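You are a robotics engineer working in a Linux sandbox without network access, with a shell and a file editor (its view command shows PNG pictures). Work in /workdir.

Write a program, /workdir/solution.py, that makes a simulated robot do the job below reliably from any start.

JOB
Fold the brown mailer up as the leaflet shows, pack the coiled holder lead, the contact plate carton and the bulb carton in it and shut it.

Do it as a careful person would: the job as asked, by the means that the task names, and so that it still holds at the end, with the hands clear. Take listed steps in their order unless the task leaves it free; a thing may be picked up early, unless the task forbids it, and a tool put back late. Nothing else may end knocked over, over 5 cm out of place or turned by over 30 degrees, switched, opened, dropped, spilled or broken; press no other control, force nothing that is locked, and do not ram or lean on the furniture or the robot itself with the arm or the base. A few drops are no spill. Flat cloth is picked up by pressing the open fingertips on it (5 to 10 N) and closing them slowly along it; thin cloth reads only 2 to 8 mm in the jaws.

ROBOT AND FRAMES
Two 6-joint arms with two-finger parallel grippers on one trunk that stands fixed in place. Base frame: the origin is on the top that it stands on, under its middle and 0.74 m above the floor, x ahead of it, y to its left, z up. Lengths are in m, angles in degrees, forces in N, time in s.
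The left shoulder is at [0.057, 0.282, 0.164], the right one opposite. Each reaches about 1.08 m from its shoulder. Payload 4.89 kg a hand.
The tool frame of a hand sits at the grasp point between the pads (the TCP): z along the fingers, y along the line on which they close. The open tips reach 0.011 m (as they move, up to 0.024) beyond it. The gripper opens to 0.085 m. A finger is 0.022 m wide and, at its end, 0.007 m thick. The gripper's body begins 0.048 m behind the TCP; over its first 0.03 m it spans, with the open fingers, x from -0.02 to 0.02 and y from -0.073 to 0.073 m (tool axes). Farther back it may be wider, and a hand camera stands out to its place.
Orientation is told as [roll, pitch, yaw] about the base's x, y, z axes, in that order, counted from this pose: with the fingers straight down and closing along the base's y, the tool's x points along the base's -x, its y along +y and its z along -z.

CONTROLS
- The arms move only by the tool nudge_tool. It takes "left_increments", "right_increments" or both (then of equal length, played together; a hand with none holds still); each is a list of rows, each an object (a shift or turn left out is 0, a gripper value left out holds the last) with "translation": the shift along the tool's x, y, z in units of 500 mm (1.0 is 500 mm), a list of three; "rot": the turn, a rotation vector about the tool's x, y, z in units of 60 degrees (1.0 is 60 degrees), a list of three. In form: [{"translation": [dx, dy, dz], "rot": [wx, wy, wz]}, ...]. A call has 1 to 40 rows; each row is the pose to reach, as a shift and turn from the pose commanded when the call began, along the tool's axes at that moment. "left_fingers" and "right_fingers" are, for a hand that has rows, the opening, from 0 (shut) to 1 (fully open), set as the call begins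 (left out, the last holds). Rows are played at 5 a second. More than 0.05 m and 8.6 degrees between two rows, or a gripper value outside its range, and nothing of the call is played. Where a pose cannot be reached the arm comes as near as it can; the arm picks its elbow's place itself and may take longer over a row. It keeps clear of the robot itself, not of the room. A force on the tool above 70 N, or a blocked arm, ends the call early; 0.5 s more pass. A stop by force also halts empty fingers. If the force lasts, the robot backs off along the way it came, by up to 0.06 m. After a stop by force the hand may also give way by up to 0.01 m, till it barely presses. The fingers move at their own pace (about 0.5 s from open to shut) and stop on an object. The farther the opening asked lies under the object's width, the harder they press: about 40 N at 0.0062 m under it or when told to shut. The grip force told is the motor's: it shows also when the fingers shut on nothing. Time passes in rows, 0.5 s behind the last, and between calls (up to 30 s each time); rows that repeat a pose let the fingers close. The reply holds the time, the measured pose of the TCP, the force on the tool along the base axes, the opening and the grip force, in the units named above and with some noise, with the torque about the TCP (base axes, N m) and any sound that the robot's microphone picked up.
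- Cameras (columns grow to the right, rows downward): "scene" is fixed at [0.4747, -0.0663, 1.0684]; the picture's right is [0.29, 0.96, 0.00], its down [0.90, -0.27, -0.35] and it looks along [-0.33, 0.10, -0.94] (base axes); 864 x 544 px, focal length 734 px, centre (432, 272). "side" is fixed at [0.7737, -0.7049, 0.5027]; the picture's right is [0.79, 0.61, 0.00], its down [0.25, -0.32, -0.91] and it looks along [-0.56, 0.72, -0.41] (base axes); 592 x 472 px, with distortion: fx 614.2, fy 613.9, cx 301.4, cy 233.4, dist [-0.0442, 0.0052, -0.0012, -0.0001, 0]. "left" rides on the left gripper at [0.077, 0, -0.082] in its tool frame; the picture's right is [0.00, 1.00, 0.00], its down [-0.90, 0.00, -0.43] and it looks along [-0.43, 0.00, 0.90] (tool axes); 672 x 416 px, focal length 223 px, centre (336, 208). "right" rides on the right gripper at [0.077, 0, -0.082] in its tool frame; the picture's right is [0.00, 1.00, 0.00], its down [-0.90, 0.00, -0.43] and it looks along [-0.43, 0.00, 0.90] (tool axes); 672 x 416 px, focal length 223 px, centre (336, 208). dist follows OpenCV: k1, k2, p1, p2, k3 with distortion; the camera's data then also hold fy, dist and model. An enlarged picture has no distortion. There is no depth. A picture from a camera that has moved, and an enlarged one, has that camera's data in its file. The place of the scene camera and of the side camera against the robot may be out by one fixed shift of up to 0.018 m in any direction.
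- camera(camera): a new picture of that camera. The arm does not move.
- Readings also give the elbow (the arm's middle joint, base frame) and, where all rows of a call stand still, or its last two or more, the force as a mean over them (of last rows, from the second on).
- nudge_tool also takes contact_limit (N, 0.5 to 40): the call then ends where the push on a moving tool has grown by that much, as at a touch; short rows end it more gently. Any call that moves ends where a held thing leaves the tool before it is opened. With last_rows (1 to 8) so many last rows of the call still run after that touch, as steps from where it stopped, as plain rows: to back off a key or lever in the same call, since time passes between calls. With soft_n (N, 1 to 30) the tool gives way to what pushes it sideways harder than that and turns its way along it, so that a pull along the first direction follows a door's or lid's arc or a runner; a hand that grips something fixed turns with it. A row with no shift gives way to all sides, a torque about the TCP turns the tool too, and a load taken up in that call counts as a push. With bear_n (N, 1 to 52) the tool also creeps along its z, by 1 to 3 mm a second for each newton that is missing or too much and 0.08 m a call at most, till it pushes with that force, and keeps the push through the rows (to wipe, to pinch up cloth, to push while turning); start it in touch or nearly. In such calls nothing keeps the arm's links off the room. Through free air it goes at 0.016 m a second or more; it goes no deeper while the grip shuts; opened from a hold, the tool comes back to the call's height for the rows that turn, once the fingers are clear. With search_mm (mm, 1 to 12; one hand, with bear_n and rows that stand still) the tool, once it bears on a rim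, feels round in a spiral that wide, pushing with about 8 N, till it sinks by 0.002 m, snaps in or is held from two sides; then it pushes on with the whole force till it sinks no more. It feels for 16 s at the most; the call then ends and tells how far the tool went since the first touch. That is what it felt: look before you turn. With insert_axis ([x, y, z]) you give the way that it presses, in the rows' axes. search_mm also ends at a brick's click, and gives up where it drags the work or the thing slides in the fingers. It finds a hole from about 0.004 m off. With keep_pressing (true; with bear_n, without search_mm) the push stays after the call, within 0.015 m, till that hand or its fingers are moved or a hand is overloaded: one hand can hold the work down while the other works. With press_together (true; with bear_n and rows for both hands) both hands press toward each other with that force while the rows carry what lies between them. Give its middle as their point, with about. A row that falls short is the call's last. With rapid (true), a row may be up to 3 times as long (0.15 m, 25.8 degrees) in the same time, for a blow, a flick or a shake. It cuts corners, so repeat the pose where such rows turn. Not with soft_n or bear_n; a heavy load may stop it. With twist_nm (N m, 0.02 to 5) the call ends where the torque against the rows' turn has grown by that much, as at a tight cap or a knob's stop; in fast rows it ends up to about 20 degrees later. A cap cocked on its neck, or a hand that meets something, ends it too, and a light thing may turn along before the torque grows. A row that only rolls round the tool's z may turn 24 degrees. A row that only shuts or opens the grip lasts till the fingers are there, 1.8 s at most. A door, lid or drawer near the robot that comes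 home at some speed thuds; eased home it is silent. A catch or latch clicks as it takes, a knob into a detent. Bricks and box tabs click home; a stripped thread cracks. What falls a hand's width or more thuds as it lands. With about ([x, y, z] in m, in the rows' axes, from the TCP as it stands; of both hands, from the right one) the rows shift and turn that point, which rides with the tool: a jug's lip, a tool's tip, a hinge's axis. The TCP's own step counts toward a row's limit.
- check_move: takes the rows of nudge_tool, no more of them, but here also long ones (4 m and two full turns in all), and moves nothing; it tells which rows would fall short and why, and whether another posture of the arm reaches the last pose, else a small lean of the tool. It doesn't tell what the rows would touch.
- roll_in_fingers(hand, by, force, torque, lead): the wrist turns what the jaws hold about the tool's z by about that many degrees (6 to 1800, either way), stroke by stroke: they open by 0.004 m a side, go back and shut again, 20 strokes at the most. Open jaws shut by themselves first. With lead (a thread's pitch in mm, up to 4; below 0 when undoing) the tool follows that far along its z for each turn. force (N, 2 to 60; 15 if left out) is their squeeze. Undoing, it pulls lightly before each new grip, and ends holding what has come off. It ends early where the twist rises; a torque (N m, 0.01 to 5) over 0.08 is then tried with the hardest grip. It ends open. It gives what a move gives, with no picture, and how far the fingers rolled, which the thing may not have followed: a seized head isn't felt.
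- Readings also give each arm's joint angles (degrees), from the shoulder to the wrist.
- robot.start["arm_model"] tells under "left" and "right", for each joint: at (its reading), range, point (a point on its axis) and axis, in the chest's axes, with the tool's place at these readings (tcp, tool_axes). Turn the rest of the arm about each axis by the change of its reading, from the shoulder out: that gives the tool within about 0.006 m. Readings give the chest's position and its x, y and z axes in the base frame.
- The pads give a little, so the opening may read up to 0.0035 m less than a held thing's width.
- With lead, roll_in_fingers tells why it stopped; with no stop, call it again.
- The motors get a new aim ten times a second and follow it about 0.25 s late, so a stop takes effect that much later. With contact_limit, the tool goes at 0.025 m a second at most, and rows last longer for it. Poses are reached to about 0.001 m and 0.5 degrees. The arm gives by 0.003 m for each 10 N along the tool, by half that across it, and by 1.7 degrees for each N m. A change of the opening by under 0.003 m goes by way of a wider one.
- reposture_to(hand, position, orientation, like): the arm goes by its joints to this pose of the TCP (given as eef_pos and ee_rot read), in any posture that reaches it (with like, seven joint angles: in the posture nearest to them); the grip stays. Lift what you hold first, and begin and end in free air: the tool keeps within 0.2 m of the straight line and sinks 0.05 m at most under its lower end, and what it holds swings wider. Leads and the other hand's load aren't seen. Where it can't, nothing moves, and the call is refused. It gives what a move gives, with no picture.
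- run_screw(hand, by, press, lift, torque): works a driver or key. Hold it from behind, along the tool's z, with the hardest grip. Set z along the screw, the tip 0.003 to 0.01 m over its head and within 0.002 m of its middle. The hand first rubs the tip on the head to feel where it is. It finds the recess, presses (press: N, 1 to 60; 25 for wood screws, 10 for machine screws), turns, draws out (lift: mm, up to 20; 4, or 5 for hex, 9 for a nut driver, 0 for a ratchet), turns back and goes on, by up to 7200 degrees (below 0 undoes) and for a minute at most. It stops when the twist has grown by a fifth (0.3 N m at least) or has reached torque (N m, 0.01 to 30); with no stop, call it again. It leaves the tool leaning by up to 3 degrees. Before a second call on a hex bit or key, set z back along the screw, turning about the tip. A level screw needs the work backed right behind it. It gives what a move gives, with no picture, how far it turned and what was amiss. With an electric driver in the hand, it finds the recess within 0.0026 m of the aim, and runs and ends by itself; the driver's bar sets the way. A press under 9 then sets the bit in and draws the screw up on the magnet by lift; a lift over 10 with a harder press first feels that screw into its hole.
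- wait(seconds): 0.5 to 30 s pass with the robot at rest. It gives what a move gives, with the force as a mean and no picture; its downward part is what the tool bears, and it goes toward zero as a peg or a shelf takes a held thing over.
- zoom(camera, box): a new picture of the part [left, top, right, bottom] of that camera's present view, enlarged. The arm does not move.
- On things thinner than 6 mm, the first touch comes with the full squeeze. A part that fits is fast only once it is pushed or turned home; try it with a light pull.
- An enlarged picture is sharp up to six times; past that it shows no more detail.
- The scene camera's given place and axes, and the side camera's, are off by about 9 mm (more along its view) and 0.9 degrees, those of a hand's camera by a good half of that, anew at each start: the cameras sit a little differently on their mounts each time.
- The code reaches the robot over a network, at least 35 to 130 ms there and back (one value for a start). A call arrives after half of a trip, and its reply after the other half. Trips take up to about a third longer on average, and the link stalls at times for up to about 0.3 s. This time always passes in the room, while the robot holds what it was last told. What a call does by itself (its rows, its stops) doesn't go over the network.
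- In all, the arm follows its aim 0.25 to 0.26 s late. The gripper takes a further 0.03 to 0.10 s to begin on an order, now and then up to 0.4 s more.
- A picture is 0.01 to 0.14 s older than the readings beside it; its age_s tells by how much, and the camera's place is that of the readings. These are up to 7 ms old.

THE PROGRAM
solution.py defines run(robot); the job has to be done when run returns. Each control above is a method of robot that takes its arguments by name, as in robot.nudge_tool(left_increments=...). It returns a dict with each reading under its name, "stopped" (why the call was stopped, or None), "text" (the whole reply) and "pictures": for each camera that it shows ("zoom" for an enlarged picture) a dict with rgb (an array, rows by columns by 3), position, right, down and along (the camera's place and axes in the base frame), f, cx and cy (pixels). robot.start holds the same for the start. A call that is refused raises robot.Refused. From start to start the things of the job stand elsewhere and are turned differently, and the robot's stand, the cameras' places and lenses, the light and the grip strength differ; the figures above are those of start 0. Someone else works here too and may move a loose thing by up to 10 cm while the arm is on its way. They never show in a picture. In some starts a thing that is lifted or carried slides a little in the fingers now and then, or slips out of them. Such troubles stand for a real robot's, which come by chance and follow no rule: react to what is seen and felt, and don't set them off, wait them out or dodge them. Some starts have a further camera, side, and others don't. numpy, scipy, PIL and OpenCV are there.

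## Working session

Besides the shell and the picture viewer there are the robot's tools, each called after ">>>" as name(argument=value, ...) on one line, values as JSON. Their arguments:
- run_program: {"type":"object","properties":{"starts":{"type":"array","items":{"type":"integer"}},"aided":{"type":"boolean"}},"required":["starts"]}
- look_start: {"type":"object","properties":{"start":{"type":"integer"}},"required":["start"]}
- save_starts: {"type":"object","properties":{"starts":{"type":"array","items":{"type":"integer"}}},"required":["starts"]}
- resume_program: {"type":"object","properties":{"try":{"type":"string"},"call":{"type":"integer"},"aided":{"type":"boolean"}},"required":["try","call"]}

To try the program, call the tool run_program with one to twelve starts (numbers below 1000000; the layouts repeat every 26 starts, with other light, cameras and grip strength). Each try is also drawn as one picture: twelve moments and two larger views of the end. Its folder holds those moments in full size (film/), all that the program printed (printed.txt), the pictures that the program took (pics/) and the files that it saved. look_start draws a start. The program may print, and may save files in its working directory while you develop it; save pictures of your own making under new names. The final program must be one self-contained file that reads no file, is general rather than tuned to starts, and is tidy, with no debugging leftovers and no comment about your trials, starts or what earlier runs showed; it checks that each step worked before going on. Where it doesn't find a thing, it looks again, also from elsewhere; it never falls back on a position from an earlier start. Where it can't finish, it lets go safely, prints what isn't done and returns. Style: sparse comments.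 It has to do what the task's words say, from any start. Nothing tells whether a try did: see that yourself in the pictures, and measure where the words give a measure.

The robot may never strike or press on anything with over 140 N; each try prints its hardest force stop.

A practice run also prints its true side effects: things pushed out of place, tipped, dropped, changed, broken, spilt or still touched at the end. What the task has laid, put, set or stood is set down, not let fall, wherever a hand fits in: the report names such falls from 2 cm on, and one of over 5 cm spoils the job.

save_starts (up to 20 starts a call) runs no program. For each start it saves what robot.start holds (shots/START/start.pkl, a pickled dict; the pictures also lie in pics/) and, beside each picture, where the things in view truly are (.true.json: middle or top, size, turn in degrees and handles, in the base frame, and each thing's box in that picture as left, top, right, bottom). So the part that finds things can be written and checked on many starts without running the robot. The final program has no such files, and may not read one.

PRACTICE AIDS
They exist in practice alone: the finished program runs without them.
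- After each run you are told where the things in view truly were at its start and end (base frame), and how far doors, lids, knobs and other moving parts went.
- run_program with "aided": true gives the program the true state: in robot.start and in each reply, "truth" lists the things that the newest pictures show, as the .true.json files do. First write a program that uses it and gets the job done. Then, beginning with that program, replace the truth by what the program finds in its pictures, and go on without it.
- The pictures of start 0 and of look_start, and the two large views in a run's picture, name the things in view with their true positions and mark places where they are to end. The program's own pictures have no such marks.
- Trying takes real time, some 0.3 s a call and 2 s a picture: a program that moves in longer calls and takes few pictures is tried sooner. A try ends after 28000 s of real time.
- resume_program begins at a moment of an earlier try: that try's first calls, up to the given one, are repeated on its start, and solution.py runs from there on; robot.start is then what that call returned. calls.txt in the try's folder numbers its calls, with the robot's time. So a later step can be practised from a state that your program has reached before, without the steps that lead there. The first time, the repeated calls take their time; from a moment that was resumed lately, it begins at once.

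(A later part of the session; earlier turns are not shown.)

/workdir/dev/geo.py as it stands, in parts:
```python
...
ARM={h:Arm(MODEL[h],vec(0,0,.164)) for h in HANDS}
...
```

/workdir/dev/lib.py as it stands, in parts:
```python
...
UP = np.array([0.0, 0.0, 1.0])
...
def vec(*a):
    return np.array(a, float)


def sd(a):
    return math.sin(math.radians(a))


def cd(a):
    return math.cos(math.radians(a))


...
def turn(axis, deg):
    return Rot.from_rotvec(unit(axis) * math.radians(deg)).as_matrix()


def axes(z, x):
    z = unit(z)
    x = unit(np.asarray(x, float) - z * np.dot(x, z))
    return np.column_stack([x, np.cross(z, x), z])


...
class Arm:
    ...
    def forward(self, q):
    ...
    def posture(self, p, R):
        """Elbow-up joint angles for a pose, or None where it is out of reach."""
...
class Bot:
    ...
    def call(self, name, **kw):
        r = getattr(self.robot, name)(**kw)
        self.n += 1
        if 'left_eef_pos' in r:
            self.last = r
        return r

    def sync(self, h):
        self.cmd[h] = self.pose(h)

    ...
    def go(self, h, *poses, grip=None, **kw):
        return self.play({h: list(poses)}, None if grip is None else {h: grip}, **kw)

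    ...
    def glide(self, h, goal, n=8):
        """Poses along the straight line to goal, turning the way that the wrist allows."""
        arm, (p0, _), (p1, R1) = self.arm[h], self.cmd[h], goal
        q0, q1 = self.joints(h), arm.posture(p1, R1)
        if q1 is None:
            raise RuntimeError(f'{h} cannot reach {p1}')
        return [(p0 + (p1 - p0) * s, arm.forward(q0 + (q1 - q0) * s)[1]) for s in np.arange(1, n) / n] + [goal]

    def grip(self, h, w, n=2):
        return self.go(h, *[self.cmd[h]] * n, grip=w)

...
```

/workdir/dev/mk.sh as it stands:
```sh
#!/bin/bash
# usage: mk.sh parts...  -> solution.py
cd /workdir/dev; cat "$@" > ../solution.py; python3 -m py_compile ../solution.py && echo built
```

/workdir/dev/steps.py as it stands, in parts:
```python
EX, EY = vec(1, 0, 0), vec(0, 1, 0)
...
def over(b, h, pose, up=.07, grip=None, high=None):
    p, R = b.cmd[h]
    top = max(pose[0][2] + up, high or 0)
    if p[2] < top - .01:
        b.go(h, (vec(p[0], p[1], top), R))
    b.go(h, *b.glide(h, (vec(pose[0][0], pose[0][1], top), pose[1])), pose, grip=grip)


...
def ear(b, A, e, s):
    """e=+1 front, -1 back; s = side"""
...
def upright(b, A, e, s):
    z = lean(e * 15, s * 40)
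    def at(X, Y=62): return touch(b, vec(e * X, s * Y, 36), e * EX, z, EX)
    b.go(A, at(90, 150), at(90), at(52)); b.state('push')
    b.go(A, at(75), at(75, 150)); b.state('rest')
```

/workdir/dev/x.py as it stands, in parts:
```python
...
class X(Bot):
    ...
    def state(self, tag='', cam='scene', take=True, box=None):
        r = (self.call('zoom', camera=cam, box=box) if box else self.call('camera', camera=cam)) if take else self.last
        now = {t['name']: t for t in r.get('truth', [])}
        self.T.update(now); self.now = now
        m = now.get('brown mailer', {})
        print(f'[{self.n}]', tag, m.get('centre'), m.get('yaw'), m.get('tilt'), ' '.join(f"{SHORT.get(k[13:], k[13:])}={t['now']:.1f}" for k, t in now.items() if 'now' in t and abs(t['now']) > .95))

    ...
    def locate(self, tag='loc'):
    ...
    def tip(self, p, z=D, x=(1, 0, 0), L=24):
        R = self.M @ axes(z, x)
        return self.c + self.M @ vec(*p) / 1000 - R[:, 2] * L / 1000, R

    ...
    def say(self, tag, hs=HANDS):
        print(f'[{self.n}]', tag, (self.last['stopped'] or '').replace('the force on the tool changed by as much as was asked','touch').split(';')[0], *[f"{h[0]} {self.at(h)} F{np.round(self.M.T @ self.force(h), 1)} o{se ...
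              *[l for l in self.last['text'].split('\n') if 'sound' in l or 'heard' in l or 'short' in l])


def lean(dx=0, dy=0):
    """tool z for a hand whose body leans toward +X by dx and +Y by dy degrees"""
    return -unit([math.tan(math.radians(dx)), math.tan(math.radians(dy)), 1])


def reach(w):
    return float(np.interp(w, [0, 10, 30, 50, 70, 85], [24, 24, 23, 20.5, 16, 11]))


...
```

```bash
cd /workdir; cat dev/model.py dev/x.py dev/s0.py dev/steps.py dev/e1.py
```

```text
# The blank, in mm: X runs toward the front wall, Y along it, Z up from the table.
# Each panel: parent, a point on its crease, the crease's axis, outline.
def _both(half):
    return half + [(x, -y) for x, y in half[::-1]]


def _arc(cx, cy, r, a0, a1, n):
    return [(cx + r * cd(a), cy + r * sd(a)) for a in np.linspace(a0, a1, n)]


def _panels():
    P = {'base': (None, None, None, _both([(51.3, 82.9), (-51.3, 82.9)])),
         'front': ('base', (51.3, 0), (0, -1, 0), _both(_arc(106, 0, 11, 165, 90, 4) + [(106, 80), (51.3, 80)])),
         'back': ('base', (-51.3, 0), (0, 1, 0), _both([(-51.3, 80), (-106.4, 80)])),
         'lid': ('back', (-106.4, 0), (0, 1, 0), _both([(-106.4, 72.3), (-207, 72.3)])),
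         'tuck': ('lid', (-207, 0), (0, 1, 0), _both([(-207, 67.7)] + _arc(-234.5, 45.7, 22, 90, 180, 6)))}
    ear = [(54.5, 80), (104, 80), (103, 102), (88, 127), (58, 127), (54.5, 123.5)]
    wing = [(-109.5, 72.3), (-111.5, 81), (-117.5, 93), (-127, 104), (-139, 112.5), (-153, 118.5), (-184.5, 118.5), (-201, 72.3)]
    for s, n in ((1, '+'), (-1, '-')):
        for name, parent, y, outline in (
                ('front ear', 'front', 80, ear), ('back ear', 'back', 80, [(-x, y) for x, y in ear]), ('wing', 'lid', 72.3, wing),
                ('outer', 'base', 82.9, [(52.8, 82.9), (52.8, 138.1), (-52.8, 138.1), (-52.8, 82.9)]),
                ('top', 'outer' + n, 138.1, [(48.8, 138.1), (48.5, 145.3), (-48.5, 145.3), (-48.8, 138.1)]),
                ('inner', 'top' + n, 145.3, [(48.5, 145.3), (45.7, 197.7), (-45.7, 197.7), (-48.5, 145.3)])):
            P[name + n] = (parent, (0, s * y), (s, 0, 0), [(a, s * b) for a, b in outline])
    return P


PANELS = _panels()
HALF = 1.5


def fold(angles):
    """Each panel's (rotation, shift) for the given crease angles."""
    out = {}
    for name, (parent, at, axis, _) in PANELS.items():
        if parent is None:
            out[name] = np.eye(3), np.zeros(3)
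            continue
        R, t = out[parent]
        S, p = turn(axis, angles.get(name, 0)), vec(*at, HALF)
        out[name] = R @ S, t + R @ (p - S @ p)
    return out


np.set_printoptions(suppress=True)
D = -UP
SHORT = {'front wall': 'F', 'back wall': 'B', 'left front ear': 'lfe', 'right front ear': 'rfe', 'left back ear': 'lbe', 'right back ear': 'rbe',
         'left outer wall': 'lo', 'right outer wall': 'ro', 'left wall top': 'lt', 'right wall top': 'rt', 'left inner wall': 'li', 'right inner wall': 'ri',
         'left lid wing': 'lw', 'right lid wing': 'rw'}




class X(Bot):
    def __init__(self, robot):
        super().__init__(robot)
        self.T = {}
        self.state('start', take='truth' not in robot.start or robot.start['time_s'] > 0)
        self.frame()

    def state(self, tag='', cam='scene', take=True, box=None):
        r = (self.call('zoom', camera=cam, box=box) if box else self.call('camera', camera=cam)) if take else self.last
        now = {t['name']: t for t in r.get('truth', [])}
        self.T.update(now); self.now = now
        m = now.get('brown mailer', {})
        print(f'[{self.n}]', tag, m.get('centre'), m.get('yaw'), m.get('tilt'), ' '.join(f"{SHORT.get(k[13:], k[13:])}={t['now']:.1f}" for k, t in now.items() if 'now' in t and abs(t['now']) > .95))

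    def frame(self, c=None, yaw=None):
        m = self.T['brown mailer']
        self.c = vec(*(c or m['centre'][:2]), 0)
        self.M = turn(UP, (yaw or m['yaw']) - 90)

    def locate(self, tag='loc'):
        self.state(tag)
        known = {'brown mailer': (0, 0), 'brown mailer front wall': (51.3, 0), 'brown mailer back wall': (-51.3, 0), 'brown mailer left outer wall': (0, -82.9), 'brown mailer right outer wall': (0, 82.9)}
        for side, s in (('left', -1), ('right', 1)):
            if abs(self.now.get(f'brown mailer {side} outer wall', {}).get('now', 9)) < 2:
                known[f'brown mailer {side} wall top'] = (0, s * 138.1); known[f'brown mailer {side} inner wall'] = (0, s * 145.3)
        A = np.array([complex(*v) for k, v in known.items() if k in self.now]) / 1000
        B = np.array([complex(*self.now[k].get('pivot', self.now[k]['centre'])[:2]) for k in known if k in self.now])
        r = np.sum((B - B.mean()) * np.conj(A - A.mean())); r /= abs(r)
        c = B.mean() - r * A.mean()
        self.frame([c.real, c.imag], 90 + math.degrees(np.angle(r)))
        print('    at', round(c.real, 4), round(c.imag, 4), round(math.degrees(np.angle(r)), 2))

    def press(self, h, p, z, x, w, force=20, L=None):
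        L = reach(w) if L is None else L
        p = vec(*p)
        self.go(h, *[self.tip(p - 2 * UP, z, x, L)] * 3)
        d = 2
        for i in range(5):
            f = self.force(h)[2]
            if f > force * .8: break
            d += min(4, (force - f) / 4.0)
            self.go(h, *[self.tip(p - d * UP, z, x, L)] * 3)
        print('    press', h, round(d, 1), self.force(h), self.at(h, L))

    def tip(self, p, z=D, x=(1, 0, 0), L=24):
        R = self.M @ axes(z, x)
        return self.c + self.M @ vec(*p) / 1000 - R[:, 2] * L / 1000, R

    def at(self, h, L=24):
        p, R = self.pose(h)
        return np.round(self.M.T @ (p + R[:, 2] * L / 1000 - self.c) * 1000, 1)

    def say(self, tag, hs=HANDS):
        print(f'[{self.n}]', tag, (self.last['stopped'] or '').replace('the force on the tool changed by as much as was asked','touch').split(';')[0], *[f"{h[0]} {self.at(h)} F{np.round(self.M.T @ self.force(h), 1)} o{self.last[h + '_opening'] * 1000:.1f}" for h in hs],
              *[l for l in self.last['text'].split('\n') if 'sound' in l or 'heard' in l or 'short' in l])


def lean(dx=0, dy=0):
    """tool z for a hand whose body leans toward +X by dx and +Y by dy degrees"""
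    return -unit([math.tan(math.radians(dx)), math.tan(math.radians(dy)), 1])


def reach(w):
    return float(np.interp(w, [0, 10, 30, 50, 70, 85], [24, 24, 23, 20.5, 16, 11]))


def rim(hinge, out, r, a, off=1.5):
    """point on a flap's outer face"""
    out = vec(*out)
    return vec(*hinge, 1.5) + r * (cd(a) * out + sd(a) * UP) - off * (cd(a) * UP - sd(a) * out)


def settle(b, h, pose, tol=.3):
    for i in range(4):
        b.go(h, *[pose] * 3)
        e = b.pose(h)[0] - pose[0]
        if np.abs(e).max() * 1000 < tol or np.linalg.norm(b.force(h)) > 2.5: break
        b.sync(h)


def drag(b, h, at, n, angles, want=4, log=True, gap=2.5):
    """at(a, over) -> pose; n = direction of the force on the finger"""
    over = -gap
    def push(): return float(b.M.T @ b.force(h) @ n(a))
    a = angles[0]
    p = at(a, over)
    b.go(h, (p[0] + UP * .004, p[1])); b.sync(h)
    settle(b, h, p)
    for i in range(12):
        b.go(h, *[at(a, over)] * 3)
        f = push()
        if f > want * .8: break
        over += 1.2 if f < 1.5 else (want - f) / 2.5
    b.say(f'seek {over:.1f} {f:.1f}', [h])
    for a0, a in zip(angles, angles[1:]):
        b.go(h, *[at(t, over) for t in np.linspace(a0, a, 3)[1:]], *[at(a, over)] * 2)
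        f = push()
        if log: b.say(f'{a} over {over:.1f} f {f:.1f}', [h])
        over += float(np.clip((want - f) / 3, -1, 1))
    return over

EX, EY = vec(1, 0, 0), vec(0, 1, 0)
PARK = {'left': (vec(.33, .27, .2), axes(D, (0, 1, 0))), 'right': (vec(.33, -.27, .2), axes(D, (0, -1, 0)))}


def over(b, h, pose, up=.07, grip=None, high=None):
    p, R = b.cmd[h]
    top = max(pose[0][2] + up, high or 0)
    if p[2] < top - .01:
        b.go(h, (vec(p[0], p[1], top), R))
    b.go(h, *b.glide(h, (vec(pose[0][0], pose[0][1], top), pose[1])), pose, grip=grip)


def hold(b, h, p, z, x, w, force=25, high=None):
    L = reach(w)
    low = 11 * math.hypot(*z[:2])
    over(b, h, b.tip((*p, 9 + low), z, x, L), grip=w / 1000, high=high)
    b.go(h, *[b.tip((*p, 4 + low), z, x, L)] * 2); b.sync(h)
    b.press(h, (*p, 3 + low), z, x, w, force)


def away(b, h, up=.12):
    p, R = b.cmd[h]
    b.go(h, (p + UP * up, R))


def front_wall(b, A='right', B='left'):
    b.locate()
    hold(b, B, (-10, 12), lean(-12, 0), (-1, 0, 0), 70, 42)
    Y = -28
    over(b, A, b.tip((122, Y, 10), D, EX), grip=0)
    b.locate()
    def at(a, o): return b.tip(rim((51.3, Y), EX, 54.7 - o, a) + 11 * EX, D, EX)
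    drag(b, A, at, lambda a: vec(cd(a), 0, sd(a)), [0, 4, 10, 18, 28, 40, 55], want=16, log=False)
    b.state('lifted')
    z = lean(30, 0)
    def at2(a, r=47): return b.tip(rim((51.3, Y), EX, r, a) + 11 * axes(z, EX)[:, 0], z, EX)
    b.go(A, b.tip((115, Y, 40), D, EX), b.tip((125, Y, 12), z, EX), b.tip((115, Y, 5.5 + 4), z, EX))
    b.state('rest')
    b.go(A, *[at2(a) for a in range(25, 146, 9)], at2(146))
    b.say('over'); b.state('over')
    b.call('wait', seconds=30)
    b.go(A, *[at2(a) for a in range(135, 70, -15)])
    b.state('rest')
    away(b, A); away(b, B)


def handle(b, h, c, psi):
    b.locate()
    x = EY if h == 'left' else -EY
    q = b.arm[h].posture(*b.tip((51.3, 0, 30), D, x))
    over(b, h, b.tip((55, 0, 25), D, x), grip=.04, high=.15)
    b.go(h, *[b.tip((52, 0, 24), D, x)] * 4, grip=0); b.say('pinch', [h])
    c0, p0 = b.c.copy(), math.degrees(math.atan2(b.M[1, 0], b.M[0, 0]))
    poses = []
    for s in np.linspace(0, 1, 25)[1:]:
        b.frame(list(c0[:2] + (vec(*c) - c0[:2]) * s), 90.0001 + p0 + (psi - p0) * s)
        poses.append(b.tip((52, 0, 24), D, x))
    b.go(h, *poses); b.say('moved', [h])
    b.go(h, *[b.tip((53, 0, 24), D, x)] * 3, grip=.04)
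    away(b, h, .06)
    b.locate()


def back_wall(b, A='right', B='left'):
    hold(b, B, (8, 0), lean(15, 0), EX, 60, 20)
    z, x = EY, UP
    def at(a, Y=-88): return b.tip(rim((-51.3, Y), -EX, 112, a, 1.5 + 11), z, x)
    b.go(A, *b.glide(A, b.tip((-165, -150, 100), z, x)), b.tip((-165, -150, -20), z, x), at(-4), grip=0)
    b.say('under'); b.state()
    for a0 in (0, 40, 80):
        b.go(A, *[at(a) for a in range(a0, min(a0 + 40, 104) + 1, 8)]); 
    b.go(A, *[at(a) for a in range(96, 40, -10)], at(40, -150))
    b.state('rest')
    away(b, B)


def overfold_back(b, A='right', B='left'):
    hold(b, B, (0, 183), D, EY, 70, 25, high=.2)
    z, x = vec(0, cd(15), -sd(15)), UP
    def at(a, Y=-88): return b.tip(rim((-51.3, Y), -EX, 112, a, 1.5 + 11), z, x)
    b.go(A, *b.glide(A, at(30, -170)), at(30), grip=0)
    b.go(A, *[at(a) for a in range(40, 141, 10)]); b.say('over'); b.state('over', 'side')
    for i in range(2): b.call('wait', seconds=30)
    b.go(A, *[at(a) for a in range(130, 55, -10)], at(60, -170))
    b.state('rest')
    away(b, B, .24)


def touch(b, point, normal, z, x, w=0):
    """pose whose foremost tip corner lies on the plane through point"""
    R = axes(z, x)
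    back = max(abs(R[:, 0] @ normal) * 11 + abs(R[:, 1] @ normal) * 6.5, abs(R[:, 0] @ normal) * 8 + abs(R[:, 1] @ normal) * 13 + 6 * R[:, 2] @ normal)
    return b.tip(point + back * normal, z, x)


def ear(b, A, e, s):
    """e=+1 front, -1 back; s = side"""
    z = lean(-e * 12, s * 40)
    def at(a):
        along, normal = vec(-e * sd(a), s * cd(a), 0), vec(e * cd(a), s * sd(a), 0)
        return touch(b, vec(e * 53, s * 80, 18) + 34 * along + 1.5 * normal, normal, z, EX)
    p = at(-25)
    o = b.M @ vec(0, s * .05, .02)
    b.go(A, *b.glide(A, (p[0] + o * 1.5, p[1])), p, grip=0)
    b.go(A, *[at(a) for a in range(-10, 171, 15)]); b.state('ear', 'side')
    b.call('wait', seconds=10)
    b.go(A, *[at(a) for a in range(155, 60, -15)])
    p = at(65)
    b.go(A, (p[0] + o, p[1]))
    b.state('rest')


def upright(b, A, e, s):
    z = lean(e * 15, s * 40)
    def at(X, Y=62): return touch(b, vec(e * X, s * Y, 36), e * EX, z, EX)
    b.go(A, at(90, 150), at(90), at(52)); b.state('push')
    b.go(A, at(75), at(75, 150)); b.state('rest')


def run(robot):
    b = X(robot)
    handle(b, 'left', (.30, .03), 55)
    overfold_back(b)
    handle(b, 'left', (.29, .03), 90)
    hold(b, 'left', (15, 40), D, EX, 50, 20)
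    ear(b, 'right', -1, -1)
    upright(b, 'right', -1, -1)
    ear(b, 'right', 1, -1)
    upright(b, 'right', 1, -1)
```

```bash
cd /workdir; ls runs | tail -5; cat runs/032_start8/calls.txt | cut -c1-160; cat runs/032_start8/printed.txt | cut -c1-250
```

```text
028_start8
029_start8
030_start8
031_start8
032_start8
1 0.1 s camera
2 4.4 s nudge_tool
3 5.4 s nudge_tool
4 6.5 s nudge_tool
5 8.2 s nudge_tool
6 9.6 s nudge_tool
7 10.8 s nudge_tool
8 15.2 s nudge_tool
9 17.1 s nudge_tool
10 17.2 s camera
11 18.0 s nudge_tool
12 19.2 s nudge_tool
13 20.3 s nudge_tool
14 21.5 s nudge_tool
15 22.7 s nudge_tool
16 23.9 s nudge_tool
17 25.0 s nudge_tool
18 26.2 s nudge_tool
19 27.4 s nudge_tool
20 28.8 s nudge_tool
21 30.1 s nudge_tool
22 31.5 s nudge_tool
23 32.9 s nudge_tool
24 34.2 s nudge_tool
25 35.6 s nudge_tool
26 35.7 s camera
27 37.5 s nudge_tool
28 37.5 s camera
29 41.1 s nudge_tool
30 41.2 s camera
31 71.8 s wait
32 73.3 s nudge_tool
33 73.4 s camera
34 74.6 s nudge_tool
35 75.6 s nudge_tool
36 79.4 s nudge_tool
37 79.4 s camera
38 80.6 s nudge_tool
39 85.0 s nudge_tool
40 86.4 s nudge_tool
41 91.7 s nudge_tool
42 92.9 s nudge_tool
43 93.9 s nudge_tool
44 93.9 s camera
45 98.1 s nudge_tool
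46 99.1 s nudge_tool
47 100.3 s nudge_tool
48 101.5 s nudge_tool
49 102.6 s nudge_tool
50 108.2 s nudge_tool
51 108.3 s camera
52 110.0 s nudge_tool
53 111.8 s nudge_tool
54 113.2 s nudge_tool
55 115.3 s nudge_tool
56 115.4 s camera
57 116.5 s nudge_tool
58 116.5 s camera
59 116.6 s camera
60 117.8 s nudge_tool
61 122.2 s nudge_tool
62 123.6 s nudge_tool
63 128.9 s nudge_tool
64 130.1 s nudge_tool
65 131.1 s nudge_tool
66 131.2 s camera
67 132.3 s nudge_tool
68 135.3 s nudge_tool
69 137.1 s nudge_tool
70 138.2 s nudge_tool
71 139.4 s nudge_tool
72 141.1 s nudge_tool
73 143.8 s nudge_tool
74 146.6 s nudge_tool
75 146.7 s camera
76 177.2 s wait
77 207.8 s wait
78 210.6 s nudge_tool
79 210.6 s camera
80 211.6 s nudge_tool
81 211.7 s camera
82 213.8 s nudge_tool
83 216.6 s nudge_tool
84 217.9 s nudge_tool
85 223.3 s nudge_tool
86 224.5 s nudge_tool
87 225.4 s nudge_tool
88 225.5 s camera
89 229.7 s nudge_tool
90 230.7 s nudge_tool
91 231.8 s nudge_tool
92 233.0 s nudge_tool
93 234.2 s nudge_tool
94 238.5 s nudge_tool
95 241.7 s nudge_tool
96 241.8 s camera
97 252.3 s wait
98 254.3 s nudge_tool
99 255.3 s nudge_tool
100 255.3 s camera
101 257.3 s nudge_tool
102 257.4 s camera
103 258.8 s nudge_tool
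104 258.8 s camera
105 261.6 s nudge_tool
106 264.8 s nudge_tool
107 264.8 s camera
108 275.4 s wait
109 277.4 s nudge_tool
110 278.4 s nudge_tool
111 278.4 s camera
112 280.4 s nudge_tool
113 280.5 s camera
114 281.8 s nudge_tool
115 281.9 s camera
[1] start [0.289, 0.03, 0.002] 180.0 0 F=85.1 lw=1.4 B=44.0 rfe=-7.1 lfe=-7.1 lid=1.0
[2] loc [0.289, 0.03, 0.002] 180.0 0 F=85.1 lw=1.4 B=44.0 rfe=-7.1 lfe=-7.1 lid=1.0
    at 0.2888 0.0302 89.96
[5] pinch  l [53.  -0.1 23.5] F[-0.5  0.2  1.2] o2.8
[6] moved  l [51.7  0.4 23.6] F[-0.1  0.9 -0.2] o2.8
[9] loc [0.3, 0.031, 0.002] 145.0 0 F=85.2 lfe=-7.1 rfe=-7.1 B=39.2 lw=1.4
    at 0.2996 0.0305 55.19
   STOP stopped in row 8 (left hand): the arm was blocked (forearm on something outside); the commanded pose
    press left 8.1 [-2.9  5.4 39.1] [  0.  182.2   3.4]
[17] over  l [ -0.5 181.8  -5.4] F[-0.1  1.6 23.8] o69.8 r [ 27.  -88.   83.9] F[-0.9 -0.8  1.3] o0.0
[18] over [0.3, 0.031, 0.002] 145.0 0 lw=5.7 lfe=-7.1 rfe=-7.1 lid=7.0
[22] rest [0.3, 0.031, 0.002] 145.0 0 rbe=-1.2 rfe=-7.1 lw=1.5 lbe=-1.2
   STOP stopped in row 3 (left hand): the held thing left the tool; the commanded pose is now the measured o
[24] loc [0.3, 0.032, 0.002] 145.0 0 rfe=-7.1 rbe=-1.2 lw=1.5 lbe=-1.2
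    at 0.2996 0.0317 55.27
   STOP stopped in row 3 (left hand): the arm was blocked (forearm on something outside); the commanded pose
[27] pinch  l [52.1 -0.2 25. ] F[ 0.7 -0.3  2.2] o2.9
[28] moved  l [51.8 -1.  24.9] F[2.8 1.2 7.4] o2.9
[31] loc [0.29, 0.03, 0.002] 180.0 0 F=85.2 lw=1.4 lfe=-7.1 B=73.0 lbe=-1.2 rbe=-1.2
    at 0.29 0.0304 89.75
    press left 7.1 [-2.4  2.9 16.9] [14.7 39.7  2.8]
[39] ear [0.289, 0.029, 0.002] 179.0 0 lbe=156.4 F=85.1 B=72.1 lw=1.0 lfe=-7.1 rbe=-1.2
[43] rest [0.289, 0.029, 0.002] 179.0 0 F=85.1 rfe=-7.1 B=72.1 lbe=92.9 rbe=-1.2 lfe=-7.1 lw=1.0
[45] push [0.289, 0.029, 0.002] 179.0 0 lbe=93.0 F=85.1 lw=1.4 rfe=-7.0 B=92.9 rbe=-1.2
[47] rest [0.289, 0.029, 0.002] 179.0 0 F=85.1 rfe=-7.0 B=78.8 lw=1.4 rbe=-1.2 lbe=92.9
[50] ear [0.289, 0.029, 0.002] 179.0 0 lfe=167.2 F=76.0 lbe=92.9 rfe=-7.0 B=78.8 rbe=-1.2 lw=1.4
[54] rest [0.289, 0.029, 0.002] 179.0 0 F=75.9 rfe=-7.0 B=78.7 rbe=-1.1 lfe=99.7 lbe=92.9
[56] push [0.289, 0.029, 0.002] 179.0 0 F=86.9 rfe=-7.0 B=78.7 rbe=-1.1 lbe=92.9
[58] rest [0.29, 0.029, 0.002] 179.0 0 F=85.3 rfe=-7.0 B=78.7 rbe=-1.1 lfe=99.7 lbe=92.9
```

View /workdir/runs/032_start8/film.png

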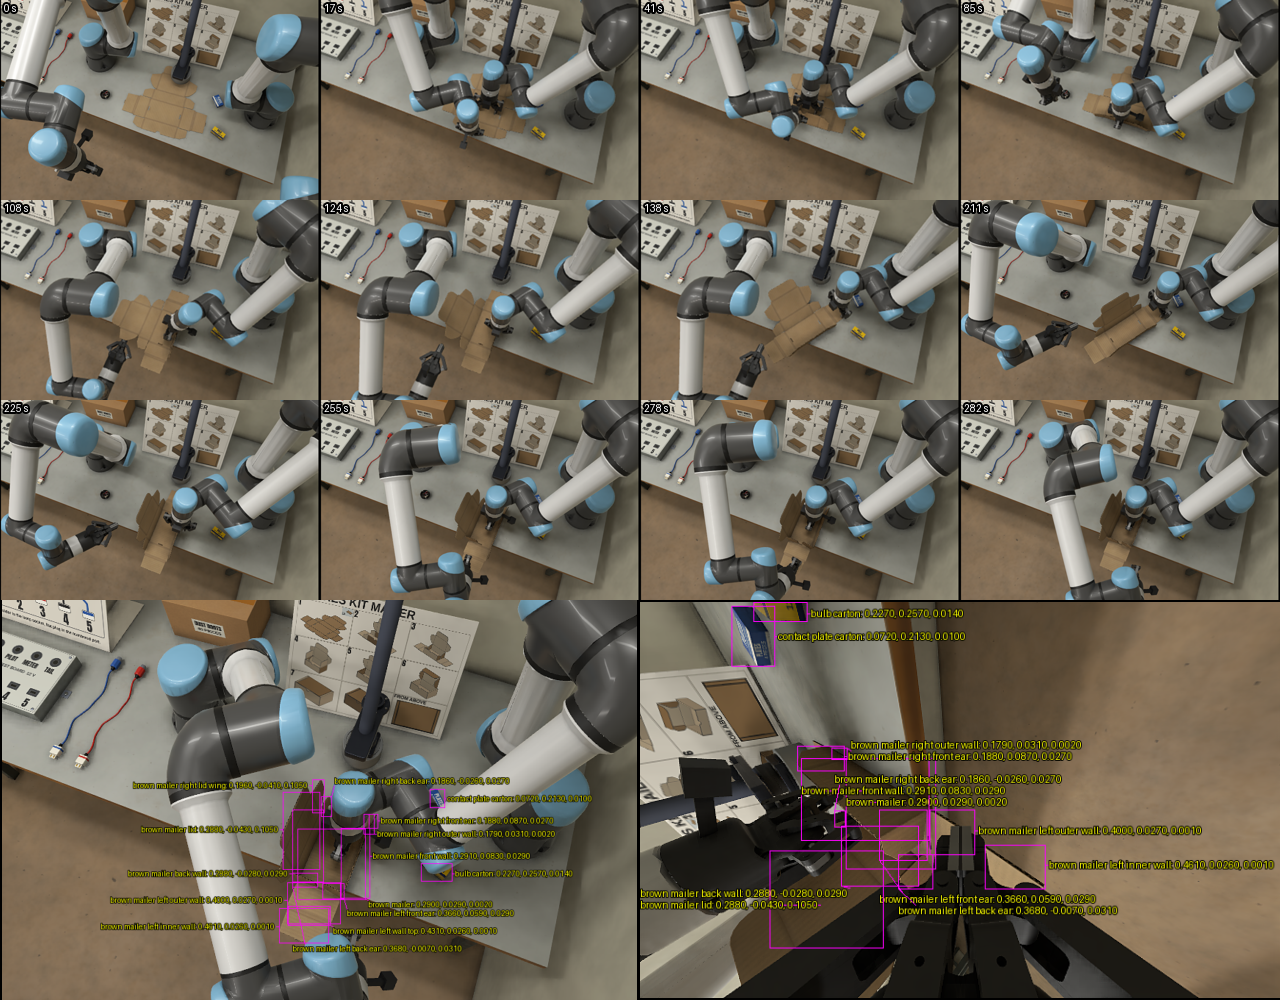

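```bash
cd /workdir; ls runs/032_start8 runs/032_start8/film runs/032_start8/pics | head -80; ls start0 start0/pics; cat dev/mont.py; cat dev/geo.py
```

```text
runs/032_start8:
calls.txt
film
film.png
pics
printed.txt
solution.py

runs/032_start8/film:
00_0s.png
01_17s.png
02_41s.png
03_85s.png
04_108s.png
05_124s.png
06_138s.png
07_211s.png
08_225s.png
09_255s.png
10_278s.png
11_282s.png

runs/032_start8/pics:
073_scene.json
073_scene.png
074_scene.json
074_scene.png
083_scene.json
083_scene.png
094_side.json
094_side.png
100_scene.json
100_scene.png
102_scene.json
102_scene.png
110_scene.json
110_scene.png
119_side.json
119_side.png
124_scene.json
124_scene.png
126_scene.json
126_scene.png
128_scene.json
128_scene.png
131_side.json
131_side.png
136_scene.json
136_scene.png
138_scene.json
138_scene.png
140_scene.json
140_scene.png
start0:
pics

start0/pics:
000_left.json
000_left.png
000_right.json
000_right.png
000_scene.json
000_scene.png
000_side.json
000_side.png
import cv2,numpy as np,glob,sys,os
# mont.py run pattern cols width [first last]
run=sorted(glob.glob('/workdir/runs/*'))[-1] if sys.argv[1]=='-' else sorted(glob.glob('/workdir/runs/%s*'%sys.argv[1]))[0]
f=[]
for pat in sys.argv[2].split(','):
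    f+=glob.glob(run+'/'+(pat if '/' in pat else 'pics/*'+pat+'*')+'.png')
f=[x for x in sorted(f) if not os.path.basename(x).startswith('000')]
cols=int(sys.argv[3]); w=int(sys.argv[4])
if len(sys.argv)>5: f=f[int(sys.argv[5]):int(sys.argv[6]) if len(sys.argv)>6 else None]
im=[]
for x in f:
    i=cv2.imread(x); i=cv2.resize(i,(w,int(i.shape[0]*w/i.shape[1])),interpolation=cv2.INTER_AREA)
    cv2.putText(i,os.path.basename(x)[:-4],(4,16),0,.55,(0,255,255),2); im.append(i)
h=max(i.shape[0] for i in im)
im=[np.vstack([i,np.zeros((h-i.shape[0],w,3),'u1')]) for i in im]
while len(im)%cols: im.append(im[0]*0)
cv2.imwrite('/tmp/a.png',np.vstack([np.hstack(im[r:r+cols]) for r in range(0,len(im),cols)]))
print(run,len(f))
"""offline clearance checks; hand given as (tip mm, R, opening mm)"""
exec(open('/workdir/dev/lib.py').read()); exec(open('/workdir/dev/model.py').read())
from scipy.spatial import cKDTree
np.set_printoptions(suppress=True, precision=1)
D=-UP
def lean(dx=0, dy=0): return -unit([math.tan(math.radians(dx)), math.tan(math.radians(dy)), 1])
def boxpts(x,y,d,st=2.5):
    g=[np.linspace(a,b,max(2,int((b-a)/st)+1)) for a,b in (x,y,d)]
    P=np.stack(np.meshgrid(*g,indexing='ij'),-1)
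    m=np.zeros(P.shape[:3],bool); m[[0,-1]]=1; m[:,[0,-1]]=1; m[:,:,[0,-1]]=1
    return P[m]
def reach(w): return float(np.interp(w,[0,10,30,50,70,85],[24,24,23,20.5,16,11]))
def hand(w):
    """named point sets (x,y,depth behind tip)"""
    h=w/2; k=24-reach(w); out={}
    bx=np.interp(w,[0,30,85],[58,62,65]); by=np.interp(w,[0,30,85],[90,96,103])
    def link(a,b,r,hx):
        return np.array([(x,a[0]+(b[0]-a[0])*t+r*cd(q),a[1]+(b[1]-a[1])*t+r*sd(q)) for t in np.linspace(0,1,20) for q in range(0,360,45) for x in np.linspace(-hx,hx,7)])
    for s,n in((1,'+'),(-1,'-')):
        m=vec(1,s,1)
        out['finger'+n]=np.vstack([boxpts((-11,11),(h,h+6.5),(0,38),1.5),boxpts((-8,8),(h+6.5,h+13),(6,40),1.5)])*m
        out['knuckle'+n]=np.vstack([link((h+7,45),(h+24,50),6,14),link((h+24,50),(bx,by),6,14),link((h+7,46),(13,107-k),6,19),link((bx,by),(30,102-k),6,10)])*m
    out['palm']=boxpts((-20,20),(-22,22),(72-k,100-k),4)
    out['body']=np.vstack([boxpts((-20,20),(-43,43),(95-k,120-k),4),[(38*cd(a),38*sd(a),d-k) for a in range(0,360,8) for d in range(120,230,4)]])
    out['block']=boxpts((-56,-30),(-17,17),(103-k,150-k),4)
    out['cam']=np.vstack([boxpts((64,100),(-17,17),(104-k,141-k),4),boxpts((38,66),(-6,6),(122-k,152-k),4)])
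    return out
def place(tip,R,w): return {k:np.asarray(tip,float)+(v*vec(1,1,-1))@R.T for k,v in hand(w).items()}
def polydist(P,poly):
    poly=np.array(poly,float); a=poly; b=np.roll(poly,-1,0)
    ab=b-a; t=np.clip(((P[:,None]-a)*ab).sum(-1)/(ab**2).sum(-1),0,1)
    d=np.linalg.norm(P[:,None]-a-t[...,None]*ab,axis=-1).min(1)
    c=((a[:,1]>P[:,None,1])!=(b[:,1]>P[:,None,1]))&(P[:,None,0]<ab[:,0]*(P[:,None,1]-a[:,1])/(ab[:,1]+1e-12)+a[:,0])
    return np.where(c.sum(1)%2==1,0,d)
ARM={h:Arm(MODEL[h],vec(0,0,.164)) for h in HANDS}
def check(tag,angles,c=(270,0),lim=6,**hands):
    F=fold(angles); res=[]; H={h:place(*v) for h,v in hands.items()}; arms={}
    for h,parts in H.items():
        for pn,P in parts.items():
            if P[:,2].min()<lim and (P[P[:,2]<lim,0]+c[0]).min()<350 and not pn.startswith('finger'): res.append(f'{h[0]}.{pn}/table {P[:,2].min():.0f}')
            for name,(R,t) in F.items():
                Q=(P-t)@R; z=np.abs(Q[:,2]-HALF); m=z<lim+HALF
                if m.any():
                    d=np.hypot(polydist(Q[m,:2],PANELS[name][3]),np.maximum(z[m]-HALF,0)).min()
                    if d<lim: res.append(f'{h[0]}.{pn}/{name} {d:.0f}')
        tip,R,w=hands[h]; p=(np.asarray(tip)+vec(*c,0)-R[:,2]*reach(w))/1000
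        q=ARM[h].posture(p,R)
        if q is None: res.append(f'{h[0]} UNREACHABLE')
        else:
            pts=ARM[h].forward(q)[2]; arms[h]=q
            wc=p-R[:,2]*.242; res.append(f'{h[0]}[wr {np.hypot(wc[0]-.06,abs(.42*(1 if h=="left" else -1)-wc[1]))*1000:.0f} el {q[2]:.0f} j5 {q[4]:.0f} j6 {q[5]:.0f}]')
    if len(H)==2:
        for a,P in H['left'].items():
            T=cKDTree(P)
            for b,Q in H['right'].items():
                d=T.query(Q,distance_upper_bound=12)[0].min()
                if d<12: res.append(f'l.{a}/r.{b} {d:.0f}')
        wl,wr=[np.asarray(hands[h][0])-hands[h][1][:,2]*266 for h in HANDS]
        res.append(f'wrists {np.linalg.norm(wl-wr):.0f}')
    print(tag,'; '.join(res))
```

```bash
cd /workdir; python3 - <<'E'
exec(open('dev/geo.py').read())
np.set_printoptions(precision=3)
def show(h,c,psi,p,z,x,L=16):
    M=turn(UP,psi); R=M@axes(z,x); P=vec(*c,0)+M@vec(*p)/1000-R[:,2]*L/1000
    q=ARM[h].posture(P,R); print(P,q); print(ARM[h].forward(q)[2])
show('left',(.3,.0305),55,(0,183,9),D,(0,1,0))
show('left',(.3,.0305),55,(55,0,150),D,(0,1,0))
E
python3 -c "
import cv2,numpy as np
a=cv2.imread('runs/032_start8/pics/094_side.png');b=cv2.imread('runs/032_start8/film/06_138s.png');c=cv2.imread('shots/8/pics/000_side.png') 
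b=cv2.resize(b,(int(b.shape[1]*a.shape[0]/b.shape[0]),a.shape[0]))
cv2.imwrite('/tmp/a.png',np.hstack([a,b]))"
```

```text
[0.15  0.135 0.025] [ 45.757  -8.613 152.626 144.003  90.006  10.757]
[[ 0.06   0.42   0.164]
 [-0.039  0.324  0.164]
 [ 0.011  0.461  0.584]
 [ 0.171  0.296  0.267]
 [ 0.08   0.207  0.267]
 [ 0.15   0.135  0.167]]
[0.332 0.076 0.166] [ 33.964  -4.13  121.447 117.307  90.006  -1.036]
[[ 0.06   0.42   0.164]
 [-0.017  0.305  0.164]
 [ 0.031  0.431  0.588]
 [ 0.32   0.237  0.408]
 [ 0.249  0.131  0.408]
 [ 0.332  0.076  0.308]]
```

View /tmp/a.png

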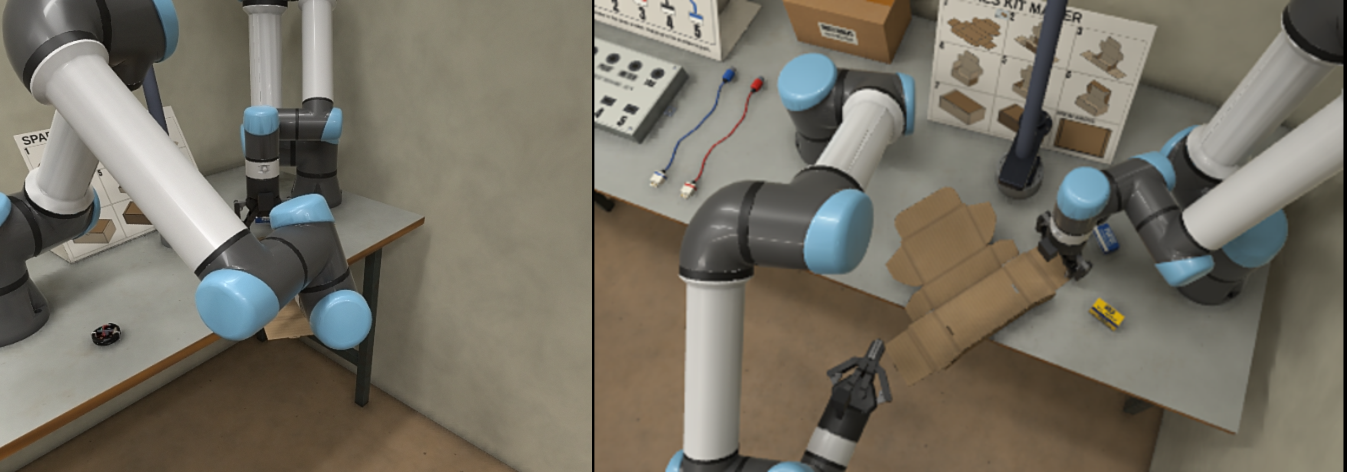

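```bash
cd /workdir; python3 - <<'E'
exec(open('dev/geo.py').read())
np.set_printoptions(precision=3)
def show(h,P,R):
    q=ARM[h].posture(P,R); pts=ARM[h].forward(q)[2]; print(P,q[:3],'elbow',pts[2],'w1',pts[3])
R=turn(UP,55)@axes(D,(0,1,0))
for z in (.025,.1,.15,.2,.26): show('left',vec(.15,.135,z),R)
for s in (1/8,2/8,3/8): show('left',vec(.15,.135,.26)*(1-s)+s*vec(.33,.076,.15),R)
E
python3 - <<'E'
import cv2,numpy as np,glob
im=[]
for s in range(26):
    f=f'/workdir/shots/{s}/pics/000_side.png'
    i=cv2.imread(f)
    if i is None: continue
    i=cv2.resize(i,(300,240),interpolation=cv2.INTER_AREA); cv2.putText(i,str(s),(4,16),0,.6,(0,255,255),2); im.append(i)
print(len(im))
while len(im)%5: im.append(im[0]*0)
cv2.imwrite('/tmp/a.png',np.vstack([np.hstack(im[r:r+5]) for r in range(0,len(im),5)]))
E
```

```text
[0.15  0.135 0.025] [ 45.842  -8.534 152.568] elbow [0.011 0.46  0.584] w1 [0.171 0.295 0.267]
[0.15  0.135 0.1  ] [ 45.842 -22.163 145.518] elbow [-0.057  0.53   0.558] w1 [0.171 0.295 0.342]
[0.15  0.135 0.15 ] [ 45.842 -27.339 139.756] elbow [-0.081  0.555  0.541] w1 [0.171 0.295 0.392]
[0.15  0.135 0.2  ] [ 45.842 -30.343 133.424] elbow [-0.095  0.569  0.531] w1 [0.171 0.295 0.442]
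[0.15  0.135 0.26 ] [ 45.843 -31.829 125.199] elbow [-0.101  0.576  0.525] w1 [0.171 0.295 0.502]
[0.173 0.128 0.246] [ 43.634 -28.977 125.936] elbow [-0.094  0.557  0.536] w1 [0.188 0.289 0.488]
[0.195 0.12  0.233] [ 41.704 -25.814 126.405] elbow [-0.083  0.538  0.547] w1 [0.205 0.282 0.475]
[0.217 0.113 0.219] [ 40.01  -22.389 126.592] elbow [-0.069  0.519  0.557] w1 [0.223 0.274 0.461]
26
```

View /tmp/a.png

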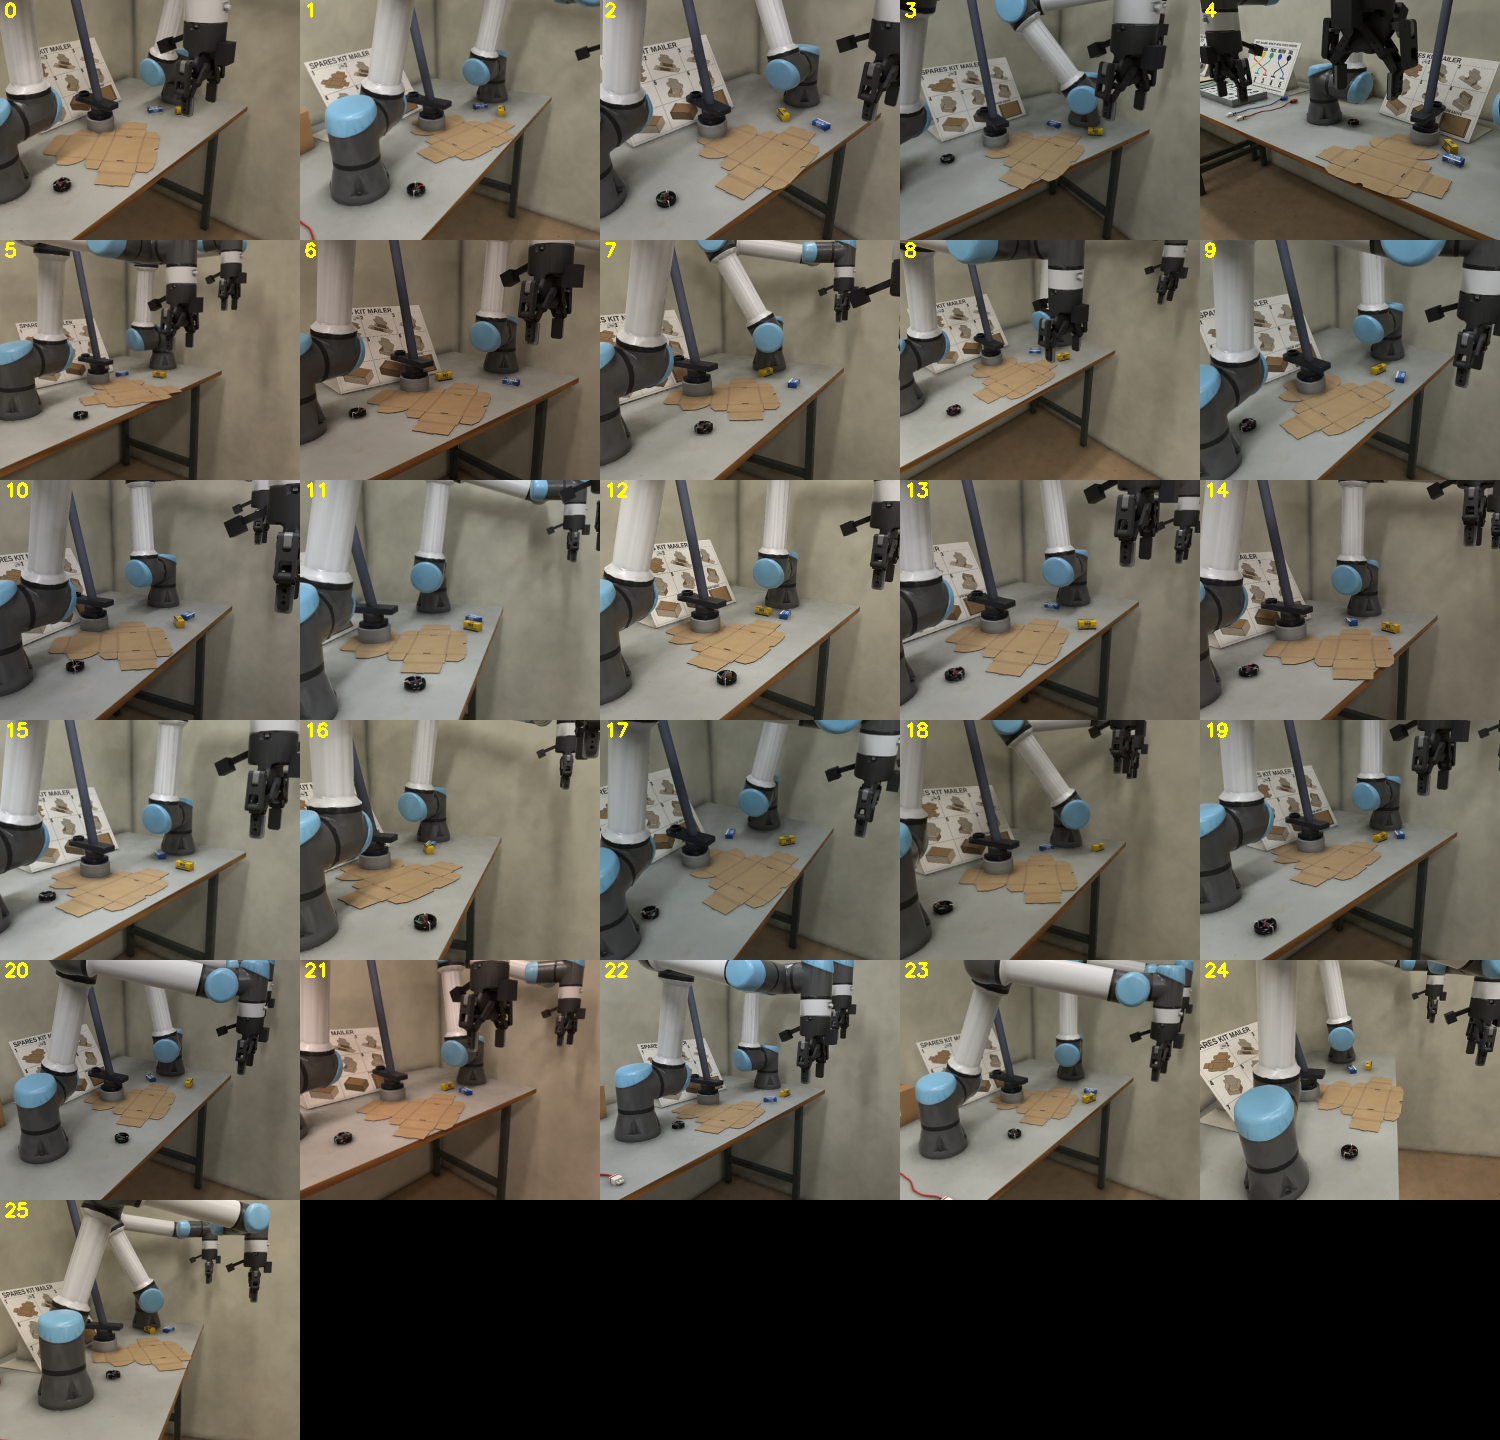

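```bash
cd /workdir
cat > dev/s2.py <<'E'


def back_roll(b, A='right', s=-1, top=148, g=30):
    def at(a, back=0, up=0):
        r = vec(-cd(a), 0, sd(a))
        z = -s * EY * cd(g) - r * sd(g)
        return b.tip(vec(-51.3, s * 98, 1.5 + up) + 32 * r - back * z, z, r)
    p = at(0, 60)
    b.go(A, *b.glide(A, (p[0] + UP * .1, p[1])), p, grip=.03)
    b.sync(A)
    b.go(A, at(0), at(0))
    b.grip(A, 0, 4); b.say('pinch', [A]); b.state('pinch', 'side')
    for lo, hi in ((0, 50), (50, 100), (100, top)):
        b.go(A, *[at(a, 0, min(2, a / 10)) for a in np.linspace(lo, hi, 8)[1:]]); b.say('roll', [A]); b.state('roll')
    b.call('wait', seconds=30)
    b.go(A, *[at(a, 0, 1) for a in np.linspace(top, 88, 8)[1:]], at(88)); b.say('back', [A])
    b.grip(A, .025, 3)
    b.go(A, at(88, 60))
    b.state('rest')


def pinch(b, h, Y):
    x = EY if h == 'left' else -EY
    over(b, h, b.tip((54, Y, 30), D, x), grip=.04, high=.15)
    b.sync(h)
    b.go(h, *[b.tip((52, Y, 24), D, x)] * 4, grip=0)
    b.go(h, *[b.tip((52, Y, 23.5), D, x)] * 2)
    b.say('pinch', [h])


def side_wall(b, A, s, w=42, X=6):
    def P(u, z): return vec(X, s * u, z)
    def hand(corner, lam, off, w=w):
        """corner lies off mm from the tip's middle toward the inner finger"""
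        y = P(cd(lam), -sd(lam)) - P(0, 0)
        return b.tip(corner + off * y, lean(0, 0) * cd(lam) - s * EY * sd(lam), EX, reach(w))
    def raised(a): return hand(P(82.9 + 92 * cd(a) + 1.5 * sd(a), 1.5 + 92 * sd(a) - 1.5 * cd(a)), np.interp(a, [50, 90], [90, 60]), w / 2 + 6.5)
    def rolled(f): return hand(P(79.3 + 32 * cd(f) + 1.5 * sd(f), 58 + 32 * sd(f) - 1.5 * cd(f)), np.interp(f, [90, 120, 150, 180], [60, 45, 30, 20]), w / 2 + np.interp(f, [140, 180], [6.5, 3]))
    p = raised(-14)
    o = b.M @ vec(0, s * .06, 0)
    b.go(A, *b.glide(A, (p[0] + o + UP * .12, p[1])), (p[0] + o, p[1]), p, grip=w / 1000)
    b.go(A, *[raised(a) for a in range(0, 91, 10)]); b.say('up'); b.state('up', 'left' if A == 'right' else 'right'); b.state('up')
    b.go(A, *[rolled(f) for f in range(100, 141, 10)]); b.say('r140'); b.state('r140')
    b.go(A, *[rolled(f) for f in range(150, 181, 10)]); b.say('r180'); b.state('r180'); b.state('r180', A)
    b.go(A, hand(P(86.5, 35), 10, -w / 2), hand(P(86.5, 25), 5, -w / 2)); b.say('down'); b.state('down')
    b.go(A, hand(P(86.5, 14), 3, -w / 2)); b.say('down'); b.state('down')
    for v in (34, 26, 18, 12):
        b.go(A, *[hand(P(85.5, 14), 3, -v / 2, v)] * 3, grip=v / 1000); b.say(f'w{v}', [A]); b.state()
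    b.go(A, *[hand(P(79.3, 14), 0, 0, 10)] * 4, grip=0); b.say('shut', [A]); b.state()
    b.grip(A, .025, 3)
    b.go(A, hand(P(79.3, 80), 0, 0, 10), hand(P(140, 120), 20, 0, 10))
    b.state('rest'); b.state('rest', A)
E
cat > dev/e1.py <<'E'


def run(robot):
    b = X(robot)
    b.locate()
    b.go('left', *b.glide('left', (vec(.42, .25, .25), b.cmd['left'][1])))
    back_roll(b)
    b.locate()
    pinch(b, 'left', 45)
    b.locate()
    ear(b, 'right', -1, -1)
    upright(b, 'right', -1, -1)
    ear(b, 'right', 1, -1)
E
dev/mk.sh lib.py model.py x.py s0.py steps.py s2.py e1.py
```

```text
built
```

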